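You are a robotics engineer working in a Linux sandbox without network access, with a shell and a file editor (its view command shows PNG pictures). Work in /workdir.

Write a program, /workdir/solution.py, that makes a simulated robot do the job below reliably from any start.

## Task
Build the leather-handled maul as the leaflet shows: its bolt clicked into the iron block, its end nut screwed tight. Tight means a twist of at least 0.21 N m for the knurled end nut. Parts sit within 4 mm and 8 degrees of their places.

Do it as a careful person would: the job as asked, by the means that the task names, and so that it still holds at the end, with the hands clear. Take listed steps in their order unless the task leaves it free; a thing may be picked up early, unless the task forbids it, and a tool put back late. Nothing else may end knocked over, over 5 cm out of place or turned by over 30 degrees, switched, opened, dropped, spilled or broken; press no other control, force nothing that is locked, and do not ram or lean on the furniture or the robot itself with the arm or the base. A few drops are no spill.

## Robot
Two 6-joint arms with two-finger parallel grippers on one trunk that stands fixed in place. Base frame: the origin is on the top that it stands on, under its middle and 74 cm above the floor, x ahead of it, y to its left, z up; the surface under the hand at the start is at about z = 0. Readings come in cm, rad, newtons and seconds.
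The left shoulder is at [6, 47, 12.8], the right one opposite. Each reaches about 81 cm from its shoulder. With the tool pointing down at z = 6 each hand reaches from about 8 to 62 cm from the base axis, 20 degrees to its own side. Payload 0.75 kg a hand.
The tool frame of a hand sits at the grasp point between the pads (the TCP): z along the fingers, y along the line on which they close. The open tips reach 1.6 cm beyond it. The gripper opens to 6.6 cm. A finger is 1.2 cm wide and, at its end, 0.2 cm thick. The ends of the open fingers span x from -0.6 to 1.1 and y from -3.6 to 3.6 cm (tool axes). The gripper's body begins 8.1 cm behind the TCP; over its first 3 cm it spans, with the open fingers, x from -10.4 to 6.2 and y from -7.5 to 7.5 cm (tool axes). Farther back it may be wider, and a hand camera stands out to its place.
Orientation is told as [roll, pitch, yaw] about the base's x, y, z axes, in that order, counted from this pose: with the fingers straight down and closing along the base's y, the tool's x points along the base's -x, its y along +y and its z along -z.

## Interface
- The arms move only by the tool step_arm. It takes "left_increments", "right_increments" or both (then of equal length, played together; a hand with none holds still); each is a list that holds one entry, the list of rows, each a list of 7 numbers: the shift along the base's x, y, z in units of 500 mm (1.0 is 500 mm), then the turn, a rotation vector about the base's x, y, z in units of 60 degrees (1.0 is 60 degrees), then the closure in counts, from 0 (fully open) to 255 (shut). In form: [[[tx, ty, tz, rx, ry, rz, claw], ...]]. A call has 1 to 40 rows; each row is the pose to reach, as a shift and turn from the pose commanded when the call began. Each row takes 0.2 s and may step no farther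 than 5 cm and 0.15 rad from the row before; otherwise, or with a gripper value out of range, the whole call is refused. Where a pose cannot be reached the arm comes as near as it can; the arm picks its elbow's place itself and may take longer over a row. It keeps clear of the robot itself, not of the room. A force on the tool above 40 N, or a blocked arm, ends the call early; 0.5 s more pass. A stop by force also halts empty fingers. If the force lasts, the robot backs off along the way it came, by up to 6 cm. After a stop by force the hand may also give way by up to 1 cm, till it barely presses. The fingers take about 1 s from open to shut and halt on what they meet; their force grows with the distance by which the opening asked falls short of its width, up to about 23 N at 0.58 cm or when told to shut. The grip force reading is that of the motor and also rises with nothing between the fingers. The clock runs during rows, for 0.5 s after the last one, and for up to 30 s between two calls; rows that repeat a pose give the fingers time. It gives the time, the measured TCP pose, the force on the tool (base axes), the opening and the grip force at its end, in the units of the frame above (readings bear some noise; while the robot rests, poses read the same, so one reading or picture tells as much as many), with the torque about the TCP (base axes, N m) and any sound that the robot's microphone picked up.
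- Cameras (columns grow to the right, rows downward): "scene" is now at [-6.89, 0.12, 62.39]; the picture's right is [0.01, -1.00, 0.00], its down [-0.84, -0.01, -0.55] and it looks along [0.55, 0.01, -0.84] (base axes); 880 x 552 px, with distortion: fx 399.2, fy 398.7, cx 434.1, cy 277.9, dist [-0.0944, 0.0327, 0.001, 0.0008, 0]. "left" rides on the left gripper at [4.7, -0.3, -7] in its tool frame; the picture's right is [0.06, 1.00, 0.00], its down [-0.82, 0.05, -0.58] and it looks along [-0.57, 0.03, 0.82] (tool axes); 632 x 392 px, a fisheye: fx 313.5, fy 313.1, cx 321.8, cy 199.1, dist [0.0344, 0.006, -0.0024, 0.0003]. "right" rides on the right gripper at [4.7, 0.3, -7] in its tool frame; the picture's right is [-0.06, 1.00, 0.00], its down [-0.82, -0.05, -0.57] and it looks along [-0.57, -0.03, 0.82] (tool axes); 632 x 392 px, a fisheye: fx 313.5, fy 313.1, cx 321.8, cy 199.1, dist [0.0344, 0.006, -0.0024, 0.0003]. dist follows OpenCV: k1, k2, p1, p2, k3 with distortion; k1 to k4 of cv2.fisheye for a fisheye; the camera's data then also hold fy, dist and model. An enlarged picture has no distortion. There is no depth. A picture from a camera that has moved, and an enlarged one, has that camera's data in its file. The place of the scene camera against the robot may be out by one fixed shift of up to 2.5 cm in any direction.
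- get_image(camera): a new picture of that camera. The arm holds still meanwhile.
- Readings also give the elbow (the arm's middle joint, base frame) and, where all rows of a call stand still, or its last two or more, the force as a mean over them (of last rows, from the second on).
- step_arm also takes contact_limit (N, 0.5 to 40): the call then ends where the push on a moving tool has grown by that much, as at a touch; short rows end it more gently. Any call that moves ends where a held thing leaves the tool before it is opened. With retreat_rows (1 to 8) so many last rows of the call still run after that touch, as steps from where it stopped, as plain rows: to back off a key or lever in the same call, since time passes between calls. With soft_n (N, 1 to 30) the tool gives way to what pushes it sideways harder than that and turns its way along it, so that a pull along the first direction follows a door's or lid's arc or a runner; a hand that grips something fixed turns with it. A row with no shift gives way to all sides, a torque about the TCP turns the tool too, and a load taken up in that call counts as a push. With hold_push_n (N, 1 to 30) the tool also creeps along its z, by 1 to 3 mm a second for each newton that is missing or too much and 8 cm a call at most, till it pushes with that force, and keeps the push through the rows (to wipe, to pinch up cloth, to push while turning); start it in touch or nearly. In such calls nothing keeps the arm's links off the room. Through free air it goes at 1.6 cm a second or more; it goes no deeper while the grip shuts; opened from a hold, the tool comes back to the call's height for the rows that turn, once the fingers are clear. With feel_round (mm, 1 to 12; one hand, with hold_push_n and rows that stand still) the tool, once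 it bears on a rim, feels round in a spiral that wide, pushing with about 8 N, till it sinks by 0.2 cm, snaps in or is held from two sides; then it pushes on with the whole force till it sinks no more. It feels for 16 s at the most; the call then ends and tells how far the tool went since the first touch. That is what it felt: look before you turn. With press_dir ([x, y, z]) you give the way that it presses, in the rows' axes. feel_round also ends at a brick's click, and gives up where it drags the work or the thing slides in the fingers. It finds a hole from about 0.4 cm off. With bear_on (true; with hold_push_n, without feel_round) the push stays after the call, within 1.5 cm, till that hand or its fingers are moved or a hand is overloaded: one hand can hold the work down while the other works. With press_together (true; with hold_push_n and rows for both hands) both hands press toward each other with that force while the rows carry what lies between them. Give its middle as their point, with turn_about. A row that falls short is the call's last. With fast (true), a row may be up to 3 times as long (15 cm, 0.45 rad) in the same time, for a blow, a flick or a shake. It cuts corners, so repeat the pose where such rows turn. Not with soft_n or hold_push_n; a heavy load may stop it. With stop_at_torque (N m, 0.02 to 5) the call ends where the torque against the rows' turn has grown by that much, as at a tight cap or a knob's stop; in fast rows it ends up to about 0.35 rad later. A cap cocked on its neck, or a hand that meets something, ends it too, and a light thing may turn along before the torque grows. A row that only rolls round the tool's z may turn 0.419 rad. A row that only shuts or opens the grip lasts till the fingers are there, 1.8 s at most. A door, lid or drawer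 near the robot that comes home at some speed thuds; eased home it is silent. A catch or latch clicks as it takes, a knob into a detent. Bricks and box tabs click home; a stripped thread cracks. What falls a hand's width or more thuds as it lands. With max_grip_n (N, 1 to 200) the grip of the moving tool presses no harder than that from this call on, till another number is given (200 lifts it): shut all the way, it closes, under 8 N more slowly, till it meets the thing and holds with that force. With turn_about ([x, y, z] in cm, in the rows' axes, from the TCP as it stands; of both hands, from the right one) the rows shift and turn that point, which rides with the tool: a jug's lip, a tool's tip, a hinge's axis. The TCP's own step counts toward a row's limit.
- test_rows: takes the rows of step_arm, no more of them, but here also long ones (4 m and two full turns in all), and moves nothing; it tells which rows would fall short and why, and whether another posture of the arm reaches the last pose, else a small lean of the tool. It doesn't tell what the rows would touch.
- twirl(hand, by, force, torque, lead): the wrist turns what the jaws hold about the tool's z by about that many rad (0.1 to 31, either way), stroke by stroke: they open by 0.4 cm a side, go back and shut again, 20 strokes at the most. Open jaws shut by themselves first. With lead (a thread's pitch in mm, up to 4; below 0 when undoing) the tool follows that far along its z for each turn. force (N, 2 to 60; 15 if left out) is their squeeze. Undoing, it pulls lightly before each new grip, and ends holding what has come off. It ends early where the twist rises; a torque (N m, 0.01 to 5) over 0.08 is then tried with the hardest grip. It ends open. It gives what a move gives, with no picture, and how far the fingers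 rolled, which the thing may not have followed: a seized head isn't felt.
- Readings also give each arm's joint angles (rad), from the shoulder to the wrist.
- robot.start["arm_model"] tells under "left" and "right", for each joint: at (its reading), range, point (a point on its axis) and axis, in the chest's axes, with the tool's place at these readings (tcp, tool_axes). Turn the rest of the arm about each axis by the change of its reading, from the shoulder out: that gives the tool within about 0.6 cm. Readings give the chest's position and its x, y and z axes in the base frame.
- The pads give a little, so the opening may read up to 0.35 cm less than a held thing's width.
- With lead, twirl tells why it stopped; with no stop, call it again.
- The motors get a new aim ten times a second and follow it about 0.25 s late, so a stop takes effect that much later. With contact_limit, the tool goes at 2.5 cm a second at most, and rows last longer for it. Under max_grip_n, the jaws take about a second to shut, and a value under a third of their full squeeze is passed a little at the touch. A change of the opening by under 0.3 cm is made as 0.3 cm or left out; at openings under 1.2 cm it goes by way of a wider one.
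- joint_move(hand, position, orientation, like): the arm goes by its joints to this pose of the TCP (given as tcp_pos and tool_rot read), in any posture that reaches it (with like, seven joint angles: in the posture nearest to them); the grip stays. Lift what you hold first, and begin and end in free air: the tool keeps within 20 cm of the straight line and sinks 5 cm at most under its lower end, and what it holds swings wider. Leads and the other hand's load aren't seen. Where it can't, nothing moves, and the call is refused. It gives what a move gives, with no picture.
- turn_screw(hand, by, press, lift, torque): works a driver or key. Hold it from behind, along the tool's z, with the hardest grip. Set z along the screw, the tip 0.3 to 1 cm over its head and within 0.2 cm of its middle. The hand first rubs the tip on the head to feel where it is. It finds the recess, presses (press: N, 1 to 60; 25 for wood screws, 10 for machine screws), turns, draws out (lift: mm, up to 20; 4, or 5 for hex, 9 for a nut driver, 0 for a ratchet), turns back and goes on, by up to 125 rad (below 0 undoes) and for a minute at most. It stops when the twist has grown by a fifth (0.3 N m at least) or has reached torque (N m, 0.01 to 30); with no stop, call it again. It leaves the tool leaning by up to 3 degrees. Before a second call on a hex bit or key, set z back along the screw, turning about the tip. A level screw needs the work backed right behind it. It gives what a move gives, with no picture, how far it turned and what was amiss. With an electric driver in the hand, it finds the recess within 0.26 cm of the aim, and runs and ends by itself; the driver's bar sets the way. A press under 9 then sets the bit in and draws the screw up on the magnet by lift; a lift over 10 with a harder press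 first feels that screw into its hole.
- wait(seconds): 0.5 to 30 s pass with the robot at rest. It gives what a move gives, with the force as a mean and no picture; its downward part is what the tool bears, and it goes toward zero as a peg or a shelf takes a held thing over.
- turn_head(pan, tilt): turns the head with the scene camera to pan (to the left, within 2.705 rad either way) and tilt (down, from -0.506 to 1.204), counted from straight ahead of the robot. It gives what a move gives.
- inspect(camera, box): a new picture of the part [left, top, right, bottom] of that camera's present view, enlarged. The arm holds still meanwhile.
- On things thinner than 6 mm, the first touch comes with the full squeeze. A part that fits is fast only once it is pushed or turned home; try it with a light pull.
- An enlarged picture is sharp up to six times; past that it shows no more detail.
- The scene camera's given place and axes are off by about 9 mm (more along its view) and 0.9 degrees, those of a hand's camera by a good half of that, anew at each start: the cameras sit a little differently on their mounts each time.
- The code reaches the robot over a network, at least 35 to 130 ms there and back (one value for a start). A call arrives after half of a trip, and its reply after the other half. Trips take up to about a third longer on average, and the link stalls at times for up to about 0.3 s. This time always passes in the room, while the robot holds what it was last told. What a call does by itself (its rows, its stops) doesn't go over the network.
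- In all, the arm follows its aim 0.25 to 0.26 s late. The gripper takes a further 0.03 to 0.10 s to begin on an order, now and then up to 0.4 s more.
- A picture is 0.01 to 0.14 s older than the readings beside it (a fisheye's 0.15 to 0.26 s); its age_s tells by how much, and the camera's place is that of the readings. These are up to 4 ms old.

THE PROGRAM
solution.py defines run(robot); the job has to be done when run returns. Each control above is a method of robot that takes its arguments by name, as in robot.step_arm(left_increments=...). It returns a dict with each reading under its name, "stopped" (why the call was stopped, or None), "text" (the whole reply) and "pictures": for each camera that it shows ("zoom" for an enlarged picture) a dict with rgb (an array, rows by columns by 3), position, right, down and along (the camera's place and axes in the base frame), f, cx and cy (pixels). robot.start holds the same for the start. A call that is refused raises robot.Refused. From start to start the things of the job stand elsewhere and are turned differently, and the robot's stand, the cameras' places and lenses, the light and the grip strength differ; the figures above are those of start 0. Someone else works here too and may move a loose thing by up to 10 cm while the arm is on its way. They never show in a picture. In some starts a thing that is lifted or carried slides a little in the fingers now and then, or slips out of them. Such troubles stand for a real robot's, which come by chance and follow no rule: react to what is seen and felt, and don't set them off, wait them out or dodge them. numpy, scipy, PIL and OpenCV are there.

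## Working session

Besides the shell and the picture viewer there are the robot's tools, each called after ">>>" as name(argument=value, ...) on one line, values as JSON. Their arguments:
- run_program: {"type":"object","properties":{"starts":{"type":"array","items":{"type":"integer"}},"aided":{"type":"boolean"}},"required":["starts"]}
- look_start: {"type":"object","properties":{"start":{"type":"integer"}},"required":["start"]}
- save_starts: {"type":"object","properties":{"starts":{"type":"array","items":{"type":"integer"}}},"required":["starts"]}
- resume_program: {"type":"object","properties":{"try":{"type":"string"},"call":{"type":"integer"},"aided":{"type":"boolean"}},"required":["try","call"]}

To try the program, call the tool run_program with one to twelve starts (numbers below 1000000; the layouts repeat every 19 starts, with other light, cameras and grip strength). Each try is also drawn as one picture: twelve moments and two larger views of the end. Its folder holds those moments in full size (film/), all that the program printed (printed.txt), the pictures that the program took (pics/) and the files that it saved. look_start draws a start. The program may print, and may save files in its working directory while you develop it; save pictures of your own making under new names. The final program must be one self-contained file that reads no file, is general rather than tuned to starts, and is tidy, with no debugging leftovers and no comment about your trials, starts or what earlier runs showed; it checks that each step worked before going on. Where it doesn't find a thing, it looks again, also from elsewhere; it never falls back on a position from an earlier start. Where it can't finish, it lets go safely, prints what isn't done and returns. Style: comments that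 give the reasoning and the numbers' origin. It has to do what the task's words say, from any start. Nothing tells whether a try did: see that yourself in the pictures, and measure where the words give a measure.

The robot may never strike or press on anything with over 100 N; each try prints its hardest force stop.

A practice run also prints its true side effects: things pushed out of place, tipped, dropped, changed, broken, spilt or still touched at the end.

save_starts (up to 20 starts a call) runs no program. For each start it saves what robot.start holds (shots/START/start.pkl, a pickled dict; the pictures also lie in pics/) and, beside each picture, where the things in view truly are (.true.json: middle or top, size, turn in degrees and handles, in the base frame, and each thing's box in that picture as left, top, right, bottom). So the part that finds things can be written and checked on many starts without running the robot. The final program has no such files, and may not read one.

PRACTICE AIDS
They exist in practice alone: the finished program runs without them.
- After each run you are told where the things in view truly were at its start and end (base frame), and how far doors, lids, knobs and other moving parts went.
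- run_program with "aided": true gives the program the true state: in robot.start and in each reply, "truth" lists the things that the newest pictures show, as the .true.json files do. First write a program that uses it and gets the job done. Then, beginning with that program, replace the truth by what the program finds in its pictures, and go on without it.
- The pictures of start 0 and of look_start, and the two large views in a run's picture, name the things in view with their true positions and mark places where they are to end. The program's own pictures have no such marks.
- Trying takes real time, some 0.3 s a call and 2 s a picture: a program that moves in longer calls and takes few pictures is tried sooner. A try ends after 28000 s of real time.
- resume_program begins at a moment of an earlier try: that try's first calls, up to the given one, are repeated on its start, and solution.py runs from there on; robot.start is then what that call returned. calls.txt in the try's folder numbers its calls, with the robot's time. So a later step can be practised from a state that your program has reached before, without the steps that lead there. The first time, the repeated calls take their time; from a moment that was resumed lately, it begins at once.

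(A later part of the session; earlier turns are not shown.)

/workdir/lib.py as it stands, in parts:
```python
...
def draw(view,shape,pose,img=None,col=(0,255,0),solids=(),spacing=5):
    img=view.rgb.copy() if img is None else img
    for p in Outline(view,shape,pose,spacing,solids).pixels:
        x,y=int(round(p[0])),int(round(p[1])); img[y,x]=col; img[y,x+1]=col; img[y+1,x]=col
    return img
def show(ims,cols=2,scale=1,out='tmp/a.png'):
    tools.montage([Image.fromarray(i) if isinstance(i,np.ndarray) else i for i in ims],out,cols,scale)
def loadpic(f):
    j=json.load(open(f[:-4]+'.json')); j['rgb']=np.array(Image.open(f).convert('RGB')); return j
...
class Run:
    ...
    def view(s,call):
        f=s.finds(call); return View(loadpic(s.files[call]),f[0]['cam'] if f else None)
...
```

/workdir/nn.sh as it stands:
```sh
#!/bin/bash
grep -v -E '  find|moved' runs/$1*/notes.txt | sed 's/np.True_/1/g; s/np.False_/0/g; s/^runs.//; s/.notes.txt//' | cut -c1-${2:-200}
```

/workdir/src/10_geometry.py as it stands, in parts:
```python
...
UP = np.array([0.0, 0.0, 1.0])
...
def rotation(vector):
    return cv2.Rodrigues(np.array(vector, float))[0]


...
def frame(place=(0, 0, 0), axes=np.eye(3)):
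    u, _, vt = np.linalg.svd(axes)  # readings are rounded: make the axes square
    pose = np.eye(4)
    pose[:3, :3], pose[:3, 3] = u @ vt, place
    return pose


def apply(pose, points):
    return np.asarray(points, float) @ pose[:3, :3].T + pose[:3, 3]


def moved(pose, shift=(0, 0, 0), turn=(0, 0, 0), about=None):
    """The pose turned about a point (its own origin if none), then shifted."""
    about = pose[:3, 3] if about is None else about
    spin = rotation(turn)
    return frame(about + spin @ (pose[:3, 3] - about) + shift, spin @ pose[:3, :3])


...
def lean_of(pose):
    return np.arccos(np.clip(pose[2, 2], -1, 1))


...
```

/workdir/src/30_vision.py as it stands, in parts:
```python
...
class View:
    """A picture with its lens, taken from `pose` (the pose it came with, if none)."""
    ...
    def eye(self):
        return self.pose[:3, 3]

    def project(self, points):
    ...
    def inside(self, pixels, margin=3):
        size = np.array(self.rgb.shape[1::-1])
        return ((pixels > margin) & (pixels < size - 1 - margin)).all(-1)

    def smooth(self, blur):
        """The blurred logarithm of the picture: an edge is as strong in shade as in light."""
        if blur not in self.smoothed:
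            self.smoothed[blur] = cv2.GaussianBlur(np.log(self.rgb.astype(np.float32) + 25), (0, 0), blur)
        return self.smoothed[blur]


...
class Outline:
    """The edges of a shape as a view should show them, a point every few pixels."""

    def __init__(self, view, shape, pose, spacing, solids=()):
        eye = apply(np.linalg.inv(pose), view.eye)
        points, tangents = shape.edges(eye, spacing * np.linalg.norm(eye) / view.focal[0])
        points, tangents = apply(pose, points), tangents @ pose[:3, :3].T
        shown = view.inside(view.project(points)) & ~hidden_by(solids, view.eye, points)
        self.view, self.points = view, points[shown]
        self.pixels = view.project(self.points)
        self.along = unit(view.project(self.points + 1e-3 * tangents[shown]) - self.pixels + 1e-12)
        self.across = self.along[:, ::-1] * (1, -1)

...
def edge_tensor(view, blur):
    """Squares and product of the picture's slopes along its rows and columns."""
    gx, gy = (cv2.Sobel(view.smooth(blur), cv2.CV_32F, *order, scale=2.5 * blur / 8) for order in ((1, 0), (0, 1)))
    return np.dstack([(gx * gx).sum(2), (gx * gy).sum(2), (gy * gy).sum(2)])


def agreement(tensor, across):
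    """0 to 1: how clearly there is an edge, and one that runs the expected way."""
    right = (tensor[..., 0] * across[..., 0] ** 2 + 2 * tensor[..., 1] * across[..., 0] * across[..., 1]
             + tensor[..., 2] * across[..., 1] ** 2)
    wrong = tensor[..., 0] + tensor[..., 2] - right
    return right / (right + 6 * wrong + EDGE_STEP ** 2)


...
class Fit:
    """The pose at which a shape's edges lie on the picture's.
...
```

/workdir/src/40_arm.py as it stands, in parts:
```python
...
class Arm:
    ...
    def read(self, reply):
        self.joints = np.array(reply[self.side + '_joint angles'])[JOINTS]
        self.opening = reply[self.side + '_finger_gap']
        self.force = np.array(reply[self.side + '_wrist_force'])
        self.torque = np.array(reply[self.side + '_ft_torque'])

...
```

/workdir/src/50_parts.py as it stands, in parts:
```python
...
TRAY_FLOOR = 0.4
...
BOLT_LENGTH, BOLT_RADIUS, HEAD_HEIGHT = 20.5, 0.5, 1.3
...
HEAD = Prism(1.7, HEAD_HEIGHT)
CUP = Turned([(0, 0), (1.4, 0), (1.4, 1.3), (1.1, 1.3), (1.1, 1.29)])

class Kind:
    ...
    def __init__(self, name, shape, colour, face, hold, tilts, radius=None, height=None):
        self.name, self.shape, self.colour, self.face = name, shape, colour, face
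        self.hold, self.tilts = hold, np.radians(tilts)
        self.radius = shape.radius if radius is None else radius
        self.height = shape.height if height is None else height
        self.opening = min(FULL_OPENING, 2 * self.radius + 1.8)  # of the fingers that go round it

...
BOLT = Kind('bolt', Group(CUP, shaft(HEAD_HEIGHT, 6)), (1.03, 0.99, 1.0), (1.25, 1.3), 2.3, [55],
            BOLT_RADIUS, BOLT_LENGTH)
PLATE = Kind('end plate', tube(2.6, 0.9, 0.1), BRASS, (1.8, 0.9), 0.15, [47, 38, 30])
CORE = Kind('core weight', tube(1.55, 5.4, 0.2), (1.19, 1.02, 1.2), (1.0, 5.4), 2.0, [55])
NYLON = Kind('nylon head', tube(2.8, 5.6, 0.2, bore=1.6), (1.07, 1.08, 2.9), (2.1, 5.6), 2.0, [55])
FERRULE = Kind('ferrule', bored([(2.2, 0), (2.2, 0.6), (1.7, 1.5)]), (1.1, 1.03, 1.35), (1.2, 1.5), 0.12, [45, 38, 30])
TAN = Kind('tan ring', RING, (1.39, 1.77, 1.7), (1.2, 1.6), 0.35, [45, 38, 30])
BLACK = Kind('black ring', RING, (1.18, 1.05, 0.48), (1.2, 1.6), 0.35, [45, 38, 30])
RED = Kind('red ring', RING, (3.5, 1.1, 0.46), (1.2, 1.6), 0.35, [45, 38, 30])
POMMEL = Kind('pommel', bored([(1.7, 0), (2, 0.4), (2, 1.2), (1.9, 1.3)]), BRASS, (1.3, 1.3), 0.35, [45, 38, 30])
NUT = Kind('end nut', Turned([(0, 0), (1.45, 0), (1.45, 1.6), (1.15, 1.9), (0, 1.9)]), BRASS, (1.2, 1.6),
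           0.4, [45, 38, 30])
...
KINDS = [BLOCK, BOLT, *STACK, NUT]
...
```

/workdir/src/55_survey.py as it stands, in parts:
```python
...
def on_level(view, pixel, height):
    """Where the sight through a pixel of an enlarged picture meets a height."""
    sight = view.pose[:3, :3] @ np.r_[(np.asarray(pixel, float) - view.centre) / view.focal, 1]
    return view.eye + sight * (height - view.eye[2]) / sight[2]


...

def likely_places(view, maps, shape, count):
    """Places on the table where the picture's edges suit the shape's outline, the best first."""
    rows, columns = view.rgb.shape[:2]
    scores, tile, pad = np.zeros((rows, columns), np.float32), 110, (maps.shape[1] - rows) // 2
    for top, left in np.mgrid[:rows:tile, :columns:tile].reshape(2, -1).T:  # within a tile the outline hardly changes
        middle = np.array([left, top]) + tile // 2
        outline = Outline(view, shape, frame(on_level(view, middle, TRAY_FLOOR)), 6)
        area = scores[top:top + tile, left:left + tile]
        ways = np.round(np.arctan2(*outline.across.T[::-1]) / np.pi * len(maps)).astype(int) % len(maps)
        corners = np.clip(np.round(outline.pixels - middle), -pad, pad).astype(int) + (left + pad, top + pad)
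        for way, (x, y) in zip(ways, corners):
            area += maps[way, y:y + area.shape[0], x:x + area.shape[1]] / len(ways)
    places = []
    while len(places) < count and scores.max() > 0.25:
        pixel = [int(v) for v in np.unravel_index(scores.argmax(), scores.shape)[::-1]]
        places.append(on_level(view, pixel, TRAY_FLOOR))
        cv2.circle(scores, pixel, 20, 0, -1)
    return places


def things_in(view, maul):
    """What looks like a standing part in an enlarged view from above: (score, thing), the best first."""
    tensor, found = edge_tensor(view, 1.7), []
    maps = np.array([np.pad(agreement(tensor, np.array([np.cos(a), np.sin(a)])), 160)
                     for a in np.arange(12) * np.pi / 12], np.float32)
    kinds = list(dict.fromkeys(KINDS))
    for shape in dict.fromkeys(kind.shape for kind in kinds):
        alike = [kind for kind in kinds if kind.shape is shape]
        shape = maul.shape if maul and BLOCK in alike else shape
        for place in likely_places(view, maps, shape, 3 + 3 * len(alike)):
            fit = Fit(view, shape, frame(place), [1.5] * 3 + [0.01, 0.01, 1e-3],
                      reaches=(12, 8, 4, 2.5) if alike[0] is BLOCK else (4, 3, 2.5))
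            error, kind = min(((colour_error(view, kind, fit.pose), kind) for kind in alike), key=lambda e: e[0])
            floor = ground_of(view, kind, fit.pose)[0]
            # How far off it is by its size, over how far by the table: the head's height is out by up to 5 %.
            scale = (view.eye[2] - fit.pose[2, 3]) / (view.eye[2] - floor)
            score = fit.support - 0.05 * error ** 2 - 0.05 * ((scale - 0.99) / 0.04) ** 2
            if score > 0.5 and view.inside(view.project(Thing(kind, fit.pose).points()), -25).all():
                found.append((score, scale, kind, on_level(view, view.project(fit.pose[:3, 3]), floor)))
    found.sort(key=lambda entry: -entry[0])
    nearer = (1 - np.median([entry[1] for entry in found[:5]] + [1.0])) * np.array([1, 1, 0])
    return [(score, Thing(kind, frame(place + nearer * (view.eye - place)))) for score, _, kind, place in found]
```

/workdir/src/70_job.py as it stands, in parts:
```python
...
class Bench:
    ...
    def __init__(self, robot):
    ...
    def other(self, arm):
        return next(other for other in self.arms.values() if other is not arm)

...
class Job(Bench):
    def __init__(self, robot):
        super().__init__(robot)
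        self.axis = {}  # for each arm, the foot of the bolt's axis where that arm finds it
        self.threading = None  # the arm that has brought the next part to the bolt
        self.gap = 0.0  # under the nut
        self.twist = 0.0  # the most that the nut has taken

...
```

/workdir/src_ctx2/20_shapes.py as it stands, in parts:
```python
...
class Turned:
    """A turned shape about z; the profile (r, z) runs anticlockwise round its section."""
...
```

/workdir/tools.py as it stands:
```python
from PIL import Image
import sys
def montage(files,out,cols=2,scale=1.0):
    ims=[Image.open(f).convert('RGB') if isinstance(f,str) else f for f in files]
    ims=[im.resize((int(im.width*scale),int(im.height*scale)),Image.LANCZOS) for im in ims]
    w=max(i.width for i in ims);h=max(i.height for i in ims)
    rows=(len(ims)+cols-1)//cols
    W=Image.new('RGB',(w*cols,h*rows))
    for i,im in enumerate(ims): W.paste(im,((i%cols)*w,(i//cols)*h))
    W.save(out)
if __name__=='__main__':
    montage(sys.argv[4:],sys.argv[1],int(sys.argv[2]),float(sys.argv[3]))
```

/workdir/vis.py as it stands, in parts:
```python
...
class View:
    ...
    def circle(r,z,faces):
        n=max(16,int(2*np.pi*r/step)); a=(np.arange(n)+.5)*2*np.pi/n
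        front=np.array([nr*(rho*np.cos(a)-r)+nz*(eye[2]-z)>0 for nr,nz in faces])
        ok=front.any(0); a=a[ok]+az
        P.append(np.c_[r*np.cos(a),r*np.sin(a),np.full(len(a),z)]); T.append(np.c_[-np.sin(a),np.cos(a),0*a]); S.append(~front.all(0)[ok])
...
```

```bash
cd /workdir; for s in 40 41 42 43 44; do echo == $s; grep -h "DROP\|TROUBLE\|Error" runs/024_start$s/notes.txt | sed 's/\[[0-9]*\] DROP//' | cut -c1-190; done; python3 - <<'EOF'
from lib import *
ims=[]
for s in (40,41,42,44):
    r=Run('024_start%d'%s); vs=[e for e in r.log if e['name']=='view' and e['what']=='head']
    ims.append(loadpic(r.files[vs[0]['call']])['rgb'])
show(ims,2,0.9)
EOF
```

```text
== 40
 end plate from [33.45 11.56 10.44] lean 67.09 [([31.3, 9.8, 1.5], 48.0, 25, -0.5), ([25.8, 22.5, 0.9], -90.0, 0, 0.4)]
 tan ring from [ 33.94 -14.54  17.29] lean 0.89 [([34.8, -16.5, 1.2], -90.0, 0, 0.4), ([31.6, -16.1, 2.1], -75.0, 90, -0.2)]
 core weight from [34.91 10.82 12.55] lean 64.48 [([38.0, 11.5, 2.7], -134.0, 109, 0.1)]
 black ring from [ 34.75 -20.27  12.99] lean 70.19 [([26.3, -16.5, 1.2], -90.0, 0, 0.4), ([37.0, -19.2, 2.1], -10.0, 90, 0.0)]
[101] TROUBLE end nut the end nut slipped out of the fingers
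 ferrule from [31.86 13.42 21.62] lean 0.96 [([21.8, 13.9, 1.7], -106.0, 161, 0.0)]
 red ring from [ 34.83 -16.03  15.3 ] lean 0.57 [([32.5, -13.8, 2.0], -150.0, 90, -0.4)]
[137] TROUBLE pommel Value after * must be an iterable, not NoneType
 nylon head from [33.21 15.14 13.35] lean 113.03 [([31.5, 13.9, 3.1], 76.0, 90, -0.8)]
 bolt from [35.57 17.38 10.23] lean 0.33 [([44.1, 25.1, 1.3], -39.0, 94, -0.8)]
== 41
 end plate from [15.76 24.98 10.62] lean 69.11 [([18.9, 21.9, 1.7], -74.0, 20, 0.1), ([15.8, 27.5, 0.9], -90.0, 0, 0.4)]
 tan ring from [ 18.86 -14.57  10.08] lean 66.83 [([24.8, -11.5, 1.2], -90.0, 0, 0.4), ([19.7, -9.0, 2.1], -90.0, 90, -0.1)]
 core weight from [22.89  9.71 11.79] lean 1.24 [([24.1, 9.4, 4.9], -90.0, 0, 2.2)]
 black ring from [ 22.83 -14.73   9.54] lean 76.94 [([16.3, -11.5, 1.2], -90.0, 0, 0.4), ([21.3, -18.7, 2.1], -114.0, 90, -0.3)]
 end nut from [ 20.07 -32.13   9.39] lean 0.79 [([20.8, -32.0, 1.4], -83.0, 0, 0.4)]
 ferrule from [22.11  8.74 12.6 ] lean 112.16 [([6.2, 2.9, 0.8], 63.0, 180, 0.0)]
[129] TROUBLE red ring the red ring is not where it was
 pommel from [  5.41 -26.72   8.99] lean 0.3 [([6.0, -26.4, 0.7], 68.0, 0, 0.0)]
 nylon head from [22.1  16.6  20.28] lean 0.37 [([23.1, 17.2, 3.8], -99.0, 16, 0.2)]
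 bolt from [21.88 25.44 12.67] lean 0.23 [([23.2, 26.0, 10.6], -89.0, 0, 0.4)]
== 42
 end plate from [21.77  7.54 13.08] lean 78.97 [([20.6, 1.2, 0.5], -57.0, 0, 0.0), ([20.8, 17.5, 0.9], -90.0, 0, 0.4)]
 tan ring from [24.83 -9.89  9.09] lean 83.14 [([29.8, -21.5, 1.2], -90.0, 0, 0.4), ([31.3, -4.9, 0.8], -35.0, 0, 0.0)]
 core weight from [26.64 14.57 23.14] lean 0.38 [([22.3, 26.1, 2.0], -154.0, 90, -0.1)]
 black ring from [ 26.83 -25.97  10.15] lean 65.88 [([21.3, -21.5, 1.2], -90.0, 0, 0.4), ([29.4, -24.9, 2.0], 75.0, 90, -0.4)]
 end nut from [ 28.24 -25.27  20.62] lean 1.48 [([22.7, -28.0, 1.7], -132.0, 14, 0.3)]
 ferrule from [19.86 10.14  9.13] lean 0.42 [([20.8, 10.0, 1.2], -85.0, 0, 0.4)]
 red ring from [ 27.07 -15.41  11.55] lean 70.66 [([36.6, -12.8, 0.8], 66.0, 180, 0.0)]
 pommel from [ 21.52 -20.62  14.97] lean 0.42 [([21.6, -21.1, 2.7], -86.0, 0, 2.0)]
 nylon head from [25.19  6.11 24.81] lean 1.04 [([30.1, 1.5, 2.8], 168.0, 90, -1.0)]
 bolt from [28.51 11.67 12.24] lean 0.27 [([30.1, 11.1, 11.2], -88.0, 0, 1.0)]
== 43
 end plate from [23.84 12.11 12.12] lean 83.5 [([27.1, 7.8, 2.9], -57.0, 65, -0.5), ([20.8, 17.5, 0.9], -90.0, 0, 0.4)]
 tan ring from [ 25.13 -13.45  12.73] lean 78.22 [([29.2, -21.4, 1.2], -93.0, 0, 0.4), ([13.6, -9.2, 0.8], -12.0, 180, 0.0)]
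 core weight from [32.62  9.75 24.46] lean 0.88 [([39.3, -0.8, 1.6], -152.0, 90, -0.5)]
 black ring from [ 34.06 -32.46  17.61] lean 0.89 [([20.8, -20.9, 1.2], -93.0, 0, 0.4), ([39.7, -25.2, 1.7], -121.0, 90, -0.2)]
 end nut from [ 31.13 -19.77  24.77] lean 1.65 [([32.1, -21.5, 2.1], -54.0, 62, 0.1)]
[111] TROUBLE ferrule the ferrule slipped out of the fingers
 red ring from [ 33.09 -13.83  11.11] lean 92.08 [([19.4, -264.6, -72.3], -93.0, 90, -74.5)]
 pommel from [ 19.83 -35.17   9.32] lean 0.47 [([20.0, -35.5, 1.1], -96.0, 0, 0.4)]
[152] TROUBLE nylon head the fingers missed the nylon head
 bolt from [30.36  4.32 10.36] lean 0.22 [([31.0, 4.2, 10.2], -87.0, 0, 0.0)]
== 44
 end plate from [30.8   0.12 11.45] lean 0.45 [([30.6, 1.0, 1.7], -97.0, 21, 0.3), ([20.8, 12.5, 0.9], -90.0, 0, 0.4)]
 tan ring from [ 27.6  -27.43  22.71] lean 0.57 [([28.8, -27.0, 1.6], -122.0, 16, 0.3), ([21.3, -33.5, 1.2], -90.0, 0, 0.4)]
 core weight from [34.04 -5.38 10.7 ] lean 79.75 [([37.5, -4.7, 2.7], 4.0, 55, -0.6)]
 black ring from [ 30.22 -22.24  14.76] lean 0.08 [([21.3, -26.5, 1.2], -90.0, 0, 0.4), ([28.3, -20.2, 1.7], -53.0, 90, -0.7)]
 end nut from [ 28.81 -25.46  20.77] lean 1.72 [([28.5, -25.2, 1.4], -93.0, 0, 0.4)]
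 ferrule from [24.51  5.65 13.1 ] lean 0.45 [([24.3, 6.8, 1.2], -94.0, 0, 0.4)]
 red ring from [ 30.62 -26.97  11.44] lean 94.65 [([32.3, -24.4, 2.0], 76.0, 90, 0.0)]
 pommel from [ 20.62 -41.38   9.26] lean 0.43 [([21.3, -41.0, 1.1], -92.0, 0, 0.4)]
 nylon head from [32.92 -5.39 10.17] lean 0.67 [([35.1, -1.8, 3.3], -52.0, 75, -1.3)]
 bolt from [32.66  0.87 11.63] lean 0.72 [([39.6, 11.0, 1.2], 120.0, 94, -0.5)]
```

View /workdir/tmp/a.png

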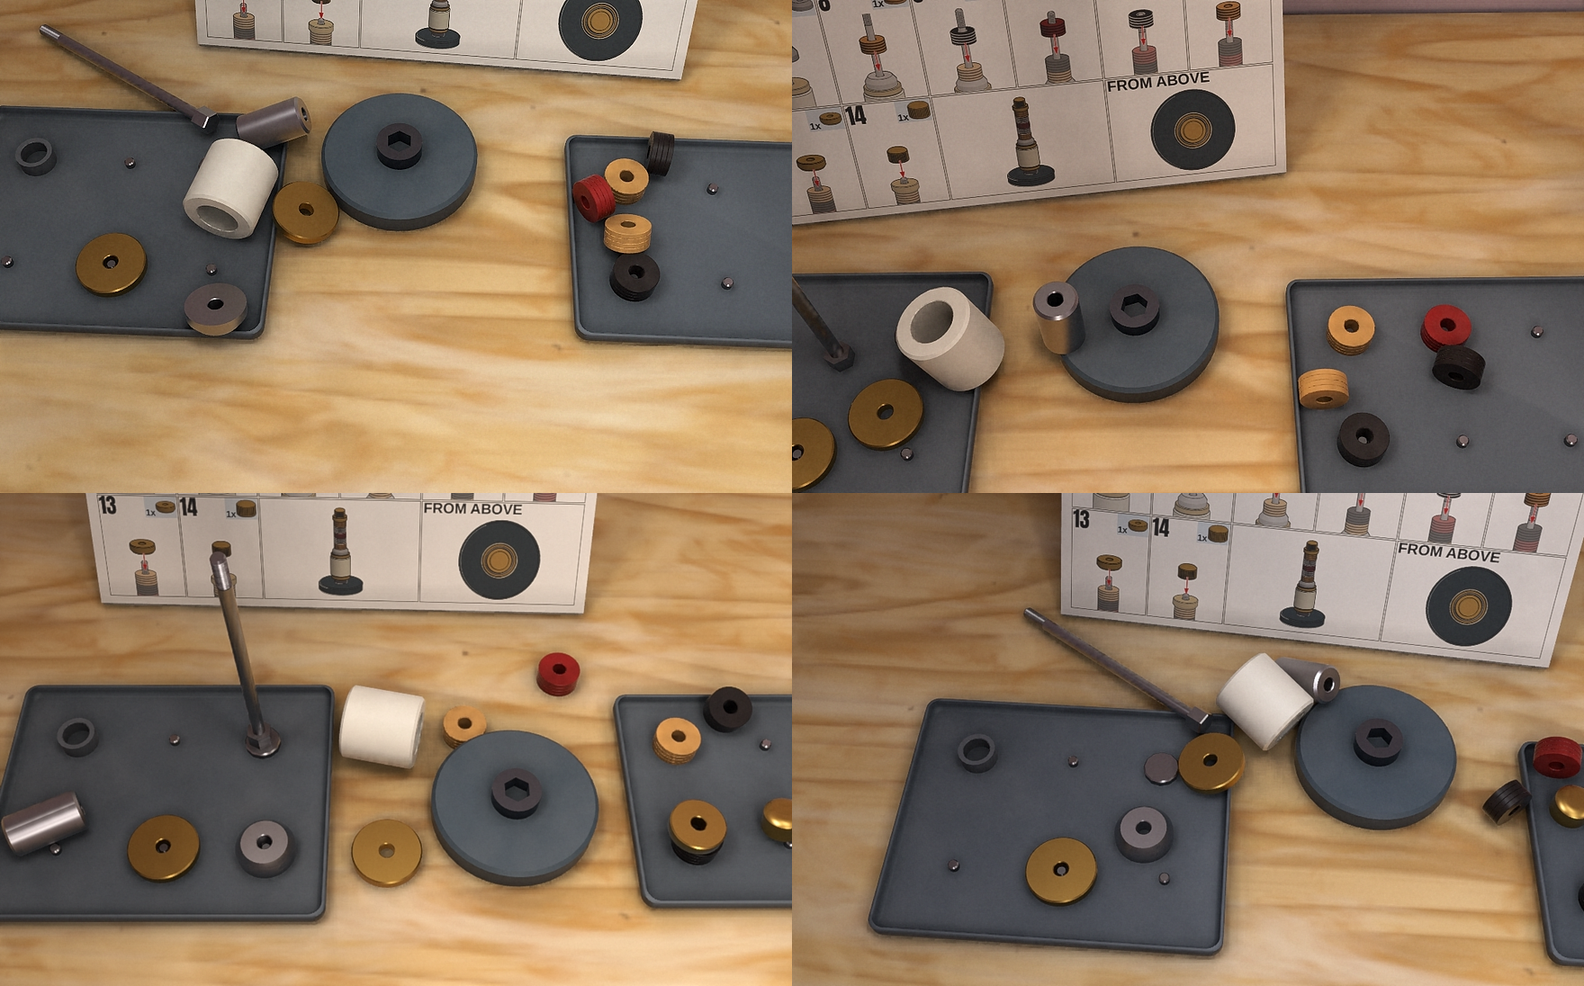

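```bash
cd /workdir && grep -h -B4 "slipped" runs/024_start4[03]/notes.txt | cut -c1-200; python3 - <<'EOF'
from lib import *
ims=[]
for s in (40,41,42,43,44):
    r=Run('024_start%d'%s); vs=[e for e in r.log if e['name']=='view' and e['what']!='head']
    for e in vs[::2]:
        t=e['what']; print(s,e['call'],t['name'][:12],t['centre'],t['yaw'],t['tilt'],end=' | ')
        im=loadpic(r.files[e['call']])['rgb']; ims.append(cv2.resize(im,(196,196),interpolation=cv2.INTER_AREA))
    print(im.shape)
show(ims,8,1)
EOF
```

```text
[97] see end nut 0.5 [ 0.05  0.08 -0.12] z -0.17 lean 0.84
[98]     moved r miss [-1.36 -0.15 -5.11 -8.32 -1.4  -0.34] way [ 1.  1. -1.  1. -1. -1.] [ 0.14 -0.06  0.06] F [-2.7  0.5  1.9]
[99] took end nut [49.27 45.  ] miss [ 0.14 -0.06  0.06] gap 2.76 squeeze 33.2
[100] STOPPED stopped in row 12 (right hand): the held thing left the tool; the commanded pose is now the measured one
[101] TROUBLE end nut the end nut slipped out of the fingers
--
[107] see ferrule 0.41 [0.04 0.03 0.03] z -0.02 lean 0.23
[108]     moved l miss [ 0.6   2.   -2.5  -0.71  1.09  0.81] way [-1. -1.  1. -1. -1.  1.] [-0.01 -0.05 -0.02] F [ 0.2 -7.7 -2.3]
[109] took ferrule [51.72 45.  ] miss [-0.01 -0.05 -0.02] gap 4.24 squeeze 25.8
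[110] STOPPED stopped in row 10 (left hand): the held thing left the tool; the commanded pose is now the measured one
[111] TROUBLE ferrule the ferrule slipped out of the fingers
40 188 nylon maul h [31.5, 13.9, 3.1] 76.0 90 | 40 192 brass end pl [30.9, 8.4, 1.1] 59.0 16 | 40 196 silver ferru [21.9, 13.9, 1.7] -106.0 161 | 40 200 steel core w [38.1, 11.5, 2.7] -125.0 109 | 40 205 black leathe [37.0, -19.2, 2.1] -10.0 90 | 40 209 red leather  [32.5, -13.8, 2.0] -150.0 90 | 40 213 tan leather  [29.6, -16.1, 1.9] -42.0 149 | 40 217 brass pommel [13.3, -34.3, 0.7] -6.0 0 | 40 223 long hex bol [44.1, 25.1, 1.3] -39.0 94 | 40 228 knurled end  [30.6, -38.0, 1.8] -80.0 18 | (632, 632, 3)
41 193 nylon maul h [23.1, 17.2, 3.8] -99.0 16 | 41 197 silver ferru [6.2, 2.9, 0.8] 63.0 180 | 41 201 steel core w [24.1, 9.4, 4.9] -90.0 0 | 41 206 black leathe [21.3, -18.7, 2.1] -114.0 90 | 41 210 tan leather  [19.7, -9.0, 2.1] -90.0 90 | 41 214 brass pommel [6.0, -26.4, 0.7] 68.0 0 | 41 218 knurled end  [20.8, -32.0, 1.4] -83.0 0 | (632, 632, 3)
42 194 nylon maul h [30.1, 1.5, 2.8] 168.0 90 | 42 198 silver ferru [20.8, 10.0, 1.2] -85.0 0 | 42 202 steel core w [22.4, 26.1, 2.0] -154.0 90 | 42 207 black leathe [32.5, -25.7, 1.7] 16.0 162 | 42 211 brass pommel [21.6, -21.1, 2.7] -86.0 0 | 42 216 long hex bol [30.1, 11.1, 11.2] -88.0 0 | 42 221 knurled end  [22.8, -28.0, 1.7] -132.0 14 | (632, 632, 3)
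43 188 nylon maul h [32.2, 10.1, 3.6] -86.0 9 | 43 192 brass end pl [27.7, 6.9, 1.5] -62.0 15 | 43 196 silver ferru [20.8, 9.9, 1.2] -91.0 0 | 43 201 steel core w [39.3, -0.8, 1.6] -152.0 90 | 43 205 black leathe [41.0, -30.8, 1.7] -77.0 90 | 43 209 tan leather  [13.6, -9.2, 0.8] -12.0 180 | 43 213 brass pommel [20.0, -35.5, 1.1] -96.0 0 | 43 217 knurled end  [32.1, -21.5, 2.1] -54.0 62 | (632, 632, 3)
44 197 nylon maul h [35.2, -1.7, 3.2] -54.0 76 | 44 202 brass end pl [30.4, 2.1, 1.4] -92.0 14 | 44 206 silver ferru [24.3, 6.8, 1.2] -94.0 0 | 44 211 steel core w [38.1, -4.9, 2.6] -13.0 59 | 44 215 tan leather  [30.3, -38.5, 2.1] -178.0 90 | 44 219 black leathe [28.3, -20.2, 1.7] -53.0 90 | 44 223 red leather  [32.3, -24.4, 2.1] 76.0 90 | 44 227 brass pommel [21.3, -41.0, 1.1] -92.0 0 | 44 232 long hex bol [39.6, 11.0, 1.2] 120.0 94 | 44 237 knurled end  [28.5, -25.2, 1.4] -93.0 0 | (632, 632, 3)
```

View /workdir/tmp/a.png

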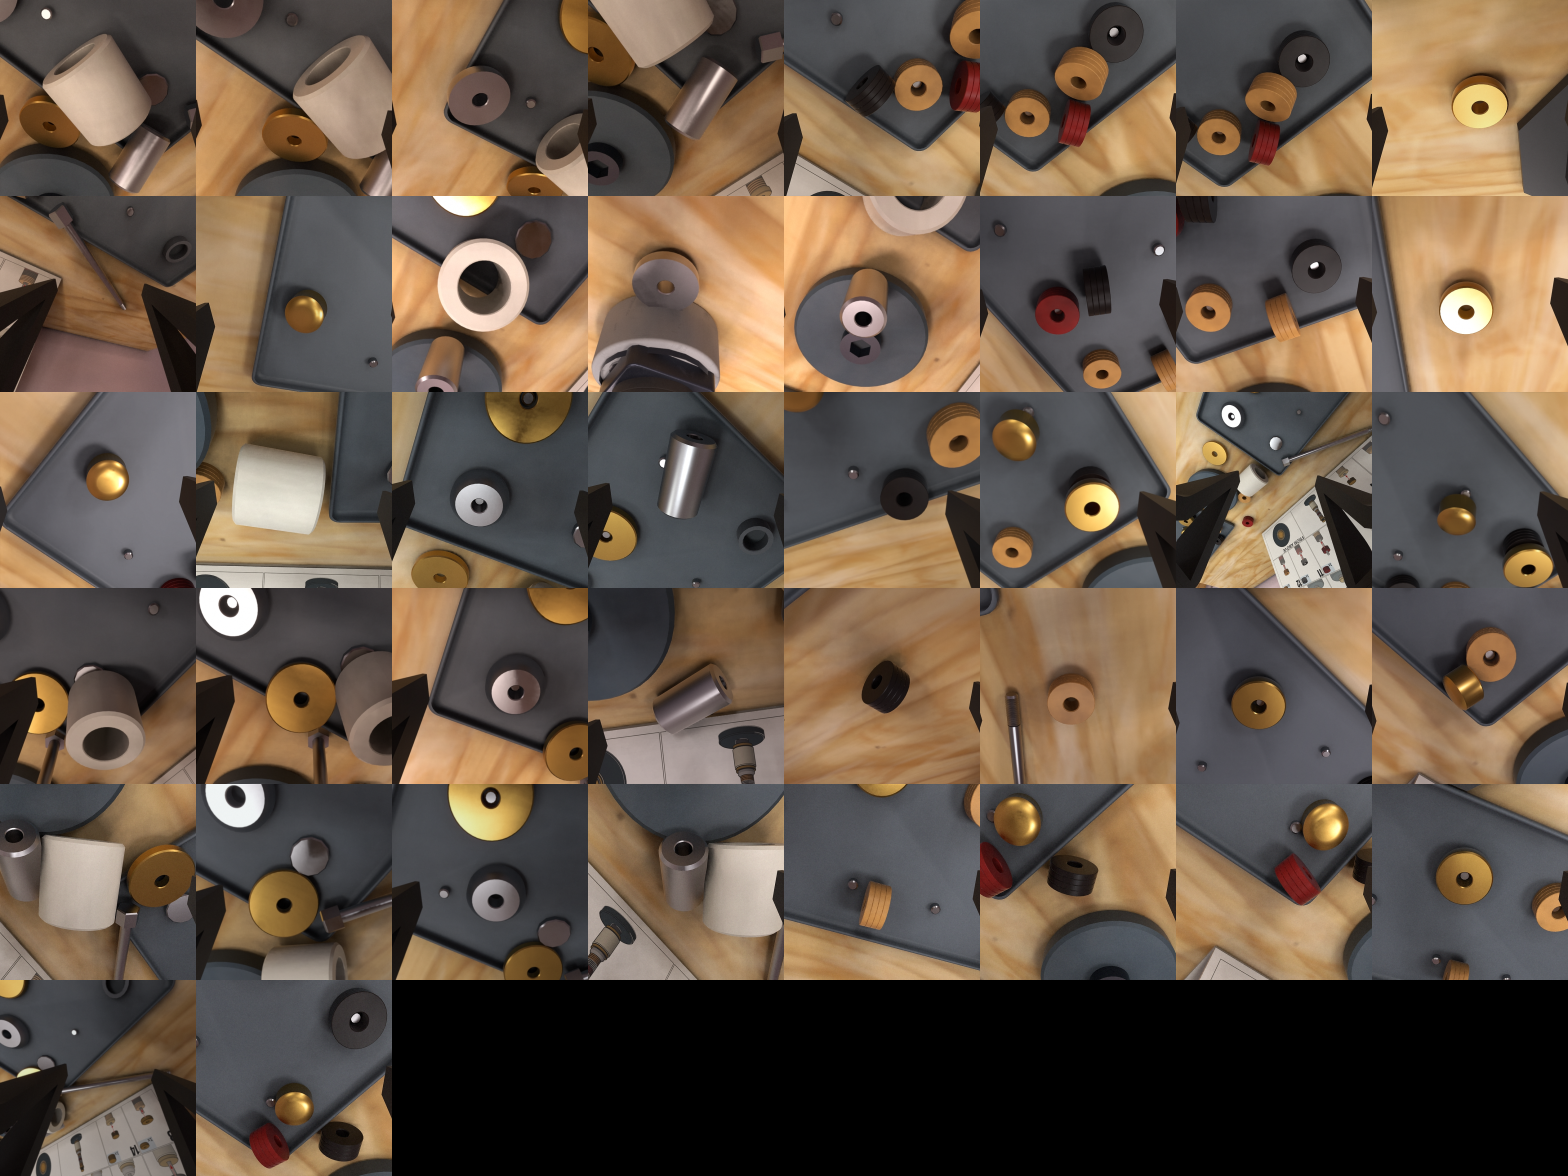

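```bash
cd /workdir && python3 - <<'EOF'
def sub(f,a,b,n=1):
    s=open(f).read(); assert s.count(a)>=1,(f,a); open(f,'w').write(s.replace(a,b) if n==0 else s.replace(a,b,n))
def between(f,a,b,new):
    s=open(f).read(); i=s.index(a); j=s.index(b,i); open(f,'w').write(s[:i]+new+s[j:])
P='src/50_parts.py'; J='src/70_job.py'; R='src/60_room.py'; S='src/55_survey.py'; V='src/30_vision.py'
sub(V,'''    def smooth(self, blur):''','''    def reduced(self, share):
        """A smaller copy of an enlarged view."""
        cx, cy = (self.centre + 0.5) * share - 0.5
        rgb = cv2.resize(self.rgb, None, fx=share, fy=share, interpolation=cv2.INTER_AREA)
        return View({'rgb': rgb, 'f': self.focal[0] * share, 'fy': self.focal[1] * share, 'cx': cx, 'cy': cy}, self.pose)

    def smooth(self, blur):''')
between(S,'def likely_places','def things_in','''def edge_maps(view, blur):
    """For each of twelve directions, how clearly an edge runs across it; with a wide blank border."""
    tensor = edge_tensor(view, blur)
    return np.array([np.pad(agreement(tensor, np.array([np.cos(a), np.sin(a)])), 160)
                     for a in np.arange(12) * np.pi / 12], np.float32)


def likely_places(view, maps, shape, count, pose=np.eye(4), level=TRAY_FLOOR, spacing=6):
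    """Shifts of a pose to `level` at which the picture's edges suit the shape: (score, shift), the best first."""
    rows, columns = view.rgb.shape[:2]
    scores, tile, pad = np.zeros((rows, columns), np.float32), 110, (maps.shape[1] - rows) // 2
    for top, left in np.mgrid[:rows:tile, :columns:tile].reshape(2, -1).T:  # within a tile the outline hardly changes
        area = scores[top:top + tile, left:left + tile]
        middle = np.array([left, top]) + np.array(area.shape[::-1]) // 2
        outline = Outline(view, shape, moved(pose, on_level(view, middle, level)), spacing, border=-pad)
        ways = np.round(np.arctan2(*outline.across.T[::-1]) / np.pi * len(maps)).astype(int) % len(maps)
        corners = np.clip(np.round(outline.pixels - middle), -pad, pad).astype(int) + (left + pad, top + pad)
        for way, (x, y) in zip(ways, corners):
            area += maps[way, y:y + area.shape[0], x:x + area.shape[1]] / len(ways)
    places = []
    while len(places) < count and scores.max() > 0.25:
        pixel = [int(v) for v in np.unravel_index(scores.argmax(), scores.shape)[::-1]]
        places.append((scores.max(), on_level(view, pixel, level)))
        cv2.circle(scores, pixel, 3 * spacing + 2, 0, -1)
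    return places


''')
sub(S,'''    tensor, found = edge_tensor(view, 1.7), []
    maps = np.array([np.pad(agreement(tensor, np.array([np.cos(a), np.sin(a)])), 160)
                     for a in np.arange(12) * np.pi / 12], np.float32)
''','''    maps, found = edge_maps(view, 1.7), []
''')
sub(S,"for place in likely_places(","for _, place in likely_places(")
sub(V,'def __init__(self, view, shape, pose, spacing, solids=()):','def __init__(self, view, shape, pose, spacing, solids=(), border=3):')
sub(V,'shown = view.inside(view.project(points)) & ~hidden','shown = view.inside(view.project(points), border) & ~hidden')
s=open(S).read().rstrip()+'''


def ways_to_lie(kind):
    """Poses of a part with its middle at the origin and its axis in all directions, its ends 0.6 cm apart."""
    step = 0.6 / np.hypot(kind.bare.radius, kind.bare.height / 2)
    most = np.pi / 2 if kind.reversible else np.pi
    return [frame(axes=rotation([lean * np.cos(yaw), lean * np.sin(yaw), 0])) @ frame(-kind.bare.height / 2 * UP)
            for lean in np.linspace(0, most, int(most / step) + 2)
            for yaw in np.linspace(0, 2 * np.pi, int(2 * np.pi * np.sin(lean) / step) + 1, endpoint=False)]


def fallen_in(view, kind, known, solids=()):
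    """Fits of a part that may lie any way in an enlarged view, away from the `known` things; the best first."""
    middle = on_level(view, np.array(view.rgb.shape[1::-1]) / 2, 2.0)
    small = view.reduced(7 * np.linalg.norm(middle - view.eye) / view.focal[0])  # 7 pixels a cm
    maps, starts = edge_maps(small, 1.2), []
    for pose in ways_to_lie(kind):
        level = TRAY_FLOOR - apply(pose, kind.bare.corners())[:, 2].min()
        starts += [(score, place, moved(pose, place)) for score, place in likely_places(small, maps, kind.bare, 5, pose, level, 4)
                   if all(np.linalg.norm((place - thing.place)[:2]) > 0.8 * thing.kind.radius or level > 3 for thing in known)]
    chosen = []
    for _, place, pose in sorted(starts, key=lambda start: -start[0]):
        near = [other for spot, other in chosen if np.linalg.norm(spot - place) < 1.5]
        if len(chosen) < 40 and len(near) < 8 and all(other[:3, 2] @ pose[:3, 2] < 0.95 for other in near):
            chosen.append((place, pose))
    fits = [Fit(view, kind.bare, pose, [1.0] * 3 + [0.2] * 3, solids, (12, 7, 4, 2.5)) for _, pose in chosen]
    return sorted(fits, key=lambda fit: -fit.support)


'''
open(S,'w').write(s)
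sub(P,'''        self.opening = min(''','''        self.bare = BARE_BOLT if name == 'bolt' else shape  # as it looks out of its holder
        profile = self.bare.profile
        self.reversible = np.allclose(profile[::-1], profile * (1, -1) + (0, self.height))
        self.opening = min(''')
sub(P,'''CUP = Turned''','''BARE_BOLT = Turned([(0, 0), (0.92, 0), (0.92, HEAD_HEIGHT), (BOLT_RADIUS, HEAD_HEIGHT), (BOLT_RADIUS, 7)])
CUP = Turned''')
sub(P,"self.bare = BARE_BOLT if name == 'bolt' else shape","self.bare = shape if isinstance(shape, Turned) else BARE_BOLT")
EOF
cat > t_fall.py <<'EOF'
from lib import *
names = {'nylon': NYLON, 'plate': PLATE, 'ferrule': FERRULE, 'core': CORE, 'tan ': TAN, 'black': BLACK, 'red ': RED, 'pommel': POMMEL, 'bolt': BOLT, 'nut': NUT}
def kind_of(t): return next(k for n,k in names.items() if n in t['name'])
if __name__=='__main__':
  ims=[]
  for s in sys.argv[1:]:
    r=Run('024_start'+s); vs=[e for e in r.log if e['name']=='view' and e['what']!='head']
    for e in vs[::2]:
        t=e['what']; k=kind_of(t); v=View(loadpic(r.files[e['call']]),e['cam']); t0=time.time()
        fits=fallen_in(v,k,[],e['solids'])
        rows=[(f.support,np.linalg.norm(apply(f.pose,k.height/2*UP)-t['centre']),np.degrees(lean_of(f.pose)),f) for f in fits]
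        near=[x for x in rows if x[1]<(4 if k is not BOLT else 30)]
        tl=t['tilt']; 
        print(s,e['call'],k.name[:7],'tilt',tl,'|',' '.join('%.2f/%.1f/%d'%x[:3] for x in near[:4]),'%.1fs'%(time.time()-t0),flush=True)
        im=v.rgb.copy()
        if near: draw(v,k.bare,near[0][3].pose,im,spacing=3)
        ims.append(cv2.resize(im,(260,260),interpolation=cv2.INTER_AREA))
  show(ims,6,1,'tmp/f%s.png'%sys.argv[1])
EOF
python3 -c "
from lib import *
print([(k.name,k.reversible,len(ways_to_lie(k))) for k in dict.fromkeys(KINDS)])"; (python3 t_fall.py 40 41 > tmp/p1.txt 2>&1 &); python3 t_fall.py 42 43 44; cat tmp/p1.txt
```

```text
[('iron block', False, 468), ('bolt', False, 468), ('end plate', True, 140), ('core weight', True, 208), ('nylon head', True, 317), ('ferrule', False, 210), ('tan ring', True, 75), ('black ring', True, 75), ('red ring', True, 75), ('pommel', False, 177), ('end nut', False, 121)]
42 194 nylon h tilt 90 | 0.80/0.9/89 0.80/0.9/90 0.34/3.0/32 0.33/2.4/33 1.4s
42 198 ferrule tilt 0 | 0.68/0.8/0 0.68/0.8/0 0.68/0.8/0 0.68/0.8/0 0.9s
42 202 core we tilt 90 | 0.31/0.8/95 0.28/0.9/75 0.27/0.7/70 0.24/0.9/70 1.0s
42 207 black r tilt 162 | 0.55/0.8/18 0.54/0.8/18 0.45/0.7/44 0.36/1.3/41 0.8s
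42 211 pommel tilt 0 | 0.80/0.3/0 0.45/0.7/56 0.39/1.3/21 0.37/0.9/172 1.1s
42 216 bolt tilt 0 | 0.50/28.8/64 0.41/25.2/76 0.37/18.1/50 0.34/20.6/107 8.9s
42 221 end nut tilt 14 | 0.76/0.7/166 0.60/0.5/13 0.52/0.9/148 0.50/0.9/149 0.6s
43 188 nylon h tilt 9 | 0.74/0.2/8 0.22/0.5/93 0.19/0.7/5 0.17/1.0/60 1.7s
43 192 end pla tilt 15 | 0.79/0.1/14 0.79/0.1/14 0.78/0.1/14 0.74/0.1/14 1.0s
43 196 ferrule tilt 0 | 0.62/0.2/0 0.62/0.2/0 0.53/0.3/2 0.49/3.0/122 0.9s
43 201 core we tilt 90 | 0.23/1.4/68 0.23/0.2/85 0.22/1.1/94 0.21/3.7/37 1.0s
43 205 black r tilt 90 | 0.36/0.4/99 0.36/0.4/80 0.33/0.6/47 0.33/0.3/70 0.7s
43 209 tan rin tilt 180 | 0.53/0.3/0 0.52/0.3/0 0.43/0.6/30 0.43/0.6/28 0.7s
43 213 pommel tilt 0 | 0.85/0.2/0 0.85/0.2/0 0.85/0.2/0 0.85/0.2/0 0.8s
43 217 end nut tilt 62 | 0.74/3.5/157 0.71/3.4/155 0.58/3.3/157 0.55/3.3/160 0.5s
44 197 nylon h tilt 76 | 0.75/1.2/75 0.25/0.7/89 0.24/1.0/85 0.24/0.6/94 1.4s
44 202 end pla tilt 14 | 0.75/1.0/13 0.75/1.0/13 0.75/1.0/13 0.61/1.1/15 0.9s
44 206 ferrule tilt 0 | 0.65/1.0/0 0.65/1.0/0 0.65/1.0/0 0.59/1.0/0 1.0s
44 211 core we tilt 59 | 0.69/1.2/58 0.36/2.0/44 0.34/2.8/73 0.32/3.6/84 1.0s
44 215 tan rin tilt 90 | 0.67/1.0/89 0.67/1.0/90 0.38/0.9/74 0.33/1.4/54 0.8s
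44 219 black r tilt 90 | 0.74/0.8/89 0.74/0.8/90 0.41/1.0/25 0.40/0.9/27 0.8s
44 223 red rin tilt 90 | 0.64/0.9/89 0.64/0.9/90 0.38/0.9/29 0.31/1.3/69 0.8s
44 227 pommel tilt 0 | 0.85/0.9/0 0.60/0.9/4 0.50/0.9/14 0.48/0.9/172 1.1s
44 232 bolt tilt 94 | 0.65/6.9/83 0.53/18.4/65 0.47/15.9/77 0.42/18.3/60 5.1s
44 237 end nut tilt 0 | 0.88/0.9/178 0.71/1.9/155 0.69/1.8/145 0.60/1.8/148 0.6s
40 188 nylon h tilt 90 | 0.50/0.5/90 0.40/1.6/65 0.40/0.5/87 0.36/1.5/65 1.5s
40 192 end pla tilt 16 | 0.66/0.6/16 0.66/0.6/16 0.66/0.6/16 0.49/2.9/72 0.9s
40 196 ferrule tilt 161 | 0.63/0.5/160 0.40/0.8/155 0.39/0.8/165 0.39/1.3/124 1.0s
40 200 core we tilt 109 | 0.69/0.6/70 0.68/0.6/70 0.35/2.3/75 0.32/1.1/79 1.1s
40 205 black r tilt 90 | 0.64/3.1/0 0.58/3.2/3 0.56/3.4/24 0.55/3.3/24 0.9s
40 209 red rin tilt 90 | 0.70/3.4/31 0.66/0.7/89 0.66/0.7/90 0.45/3.6/25 0.9s
40 213 tan rin tilt 149 | 0.71/0.7/31 0.61/2.9/22 0.58/2.8/4 0.57/2.8/16 0.9s
40 217 pommel tilt 0 | 0.86/1.0/0 0.43/1.0/170 0.41/1.1/162 0.40/0.8/72 1.0s
40 223 bolt tilt 94 |  4.7s
40 228 end nut tilt 18 | 0.89/0.9/161 0.65/1.1/147 0.54/1.1/161 0.53/1.1/155 0.6s
41 193 nylon h tilt 16 | 0.72/1.0/16 0.59/1.1/19 0.41/0.9/30 0.37/0.6/15 2.9s
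41 197 ferrule tilt 180 | 0.48/1.0/179 0.19/3.2/121 0.16/3.8/63 0.12/1.5/123 1.1s
41 201 core we tilt 0 | 0.79/1.0/0 0.43/0.9/3 0.36/3.1/70 0.36/3.4/26 1.7s
41 206 black r tilt 90 | 0.64/2.8/0 0.64/2.8/0 0.64/2.8/0 0.53/2.3/31 0.8s
41 210 tan rin tilt 90 | 0.35/1.8/95 0.35/1.8/83 0.29/3.7/55 0.26/3.0/58 0.7s
41 214 pommel tilt 0 | 0.79/0.7/0 0.79/0.7/0 0.52/0.7/4 0.44/0.7/56 0.8s
41 218 end nut tilt 0 | 0.73/1.6/157 0.72/1.6/157 0.68/0.9/179 0.62/1.0/153 0.5s
```

```bash
cd /workdir && cat > tmp/v1.py <<'EOF'
import sys; sys.path.insert(0,'/workdir')
from t_fall import *
ims=[]
for s,c in (('42',202),('43',201),('43',205),('41',210),('44',237),('40',228),('43',217),('44',232)):
    r=Run('024_start'+s); e=next(e for e in r.log if e['name']=='view' and e['call']==c)
    t=e['what']; k=kind_of(t); v=View(loadpic(r.files[c]),e['cam'])
    fits=fallen_in(v,k,[],e['solids'])
    near=[f for f in fits if np.linalg.norm(apply(f.pose,k.height/2*UP)-t['centre'])<(2 if k is not BOLT else 30)]
    im=(255*(v.rgb/255.)**.7).astype(np.uint8)
    if near: draw(v,k.bare,near[0].pose,im,spacing=6)
    p=v.project(np.array(t['centre'])).astype(int); p=np.clip(p,190,632-190)
    ims.append(im[p[1]-190:p[1]+190,p[0]-190:p[0]+190])
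show(ims,4,1)
EOF
python3 tmp/v1.py
```

```text
(no output)
```

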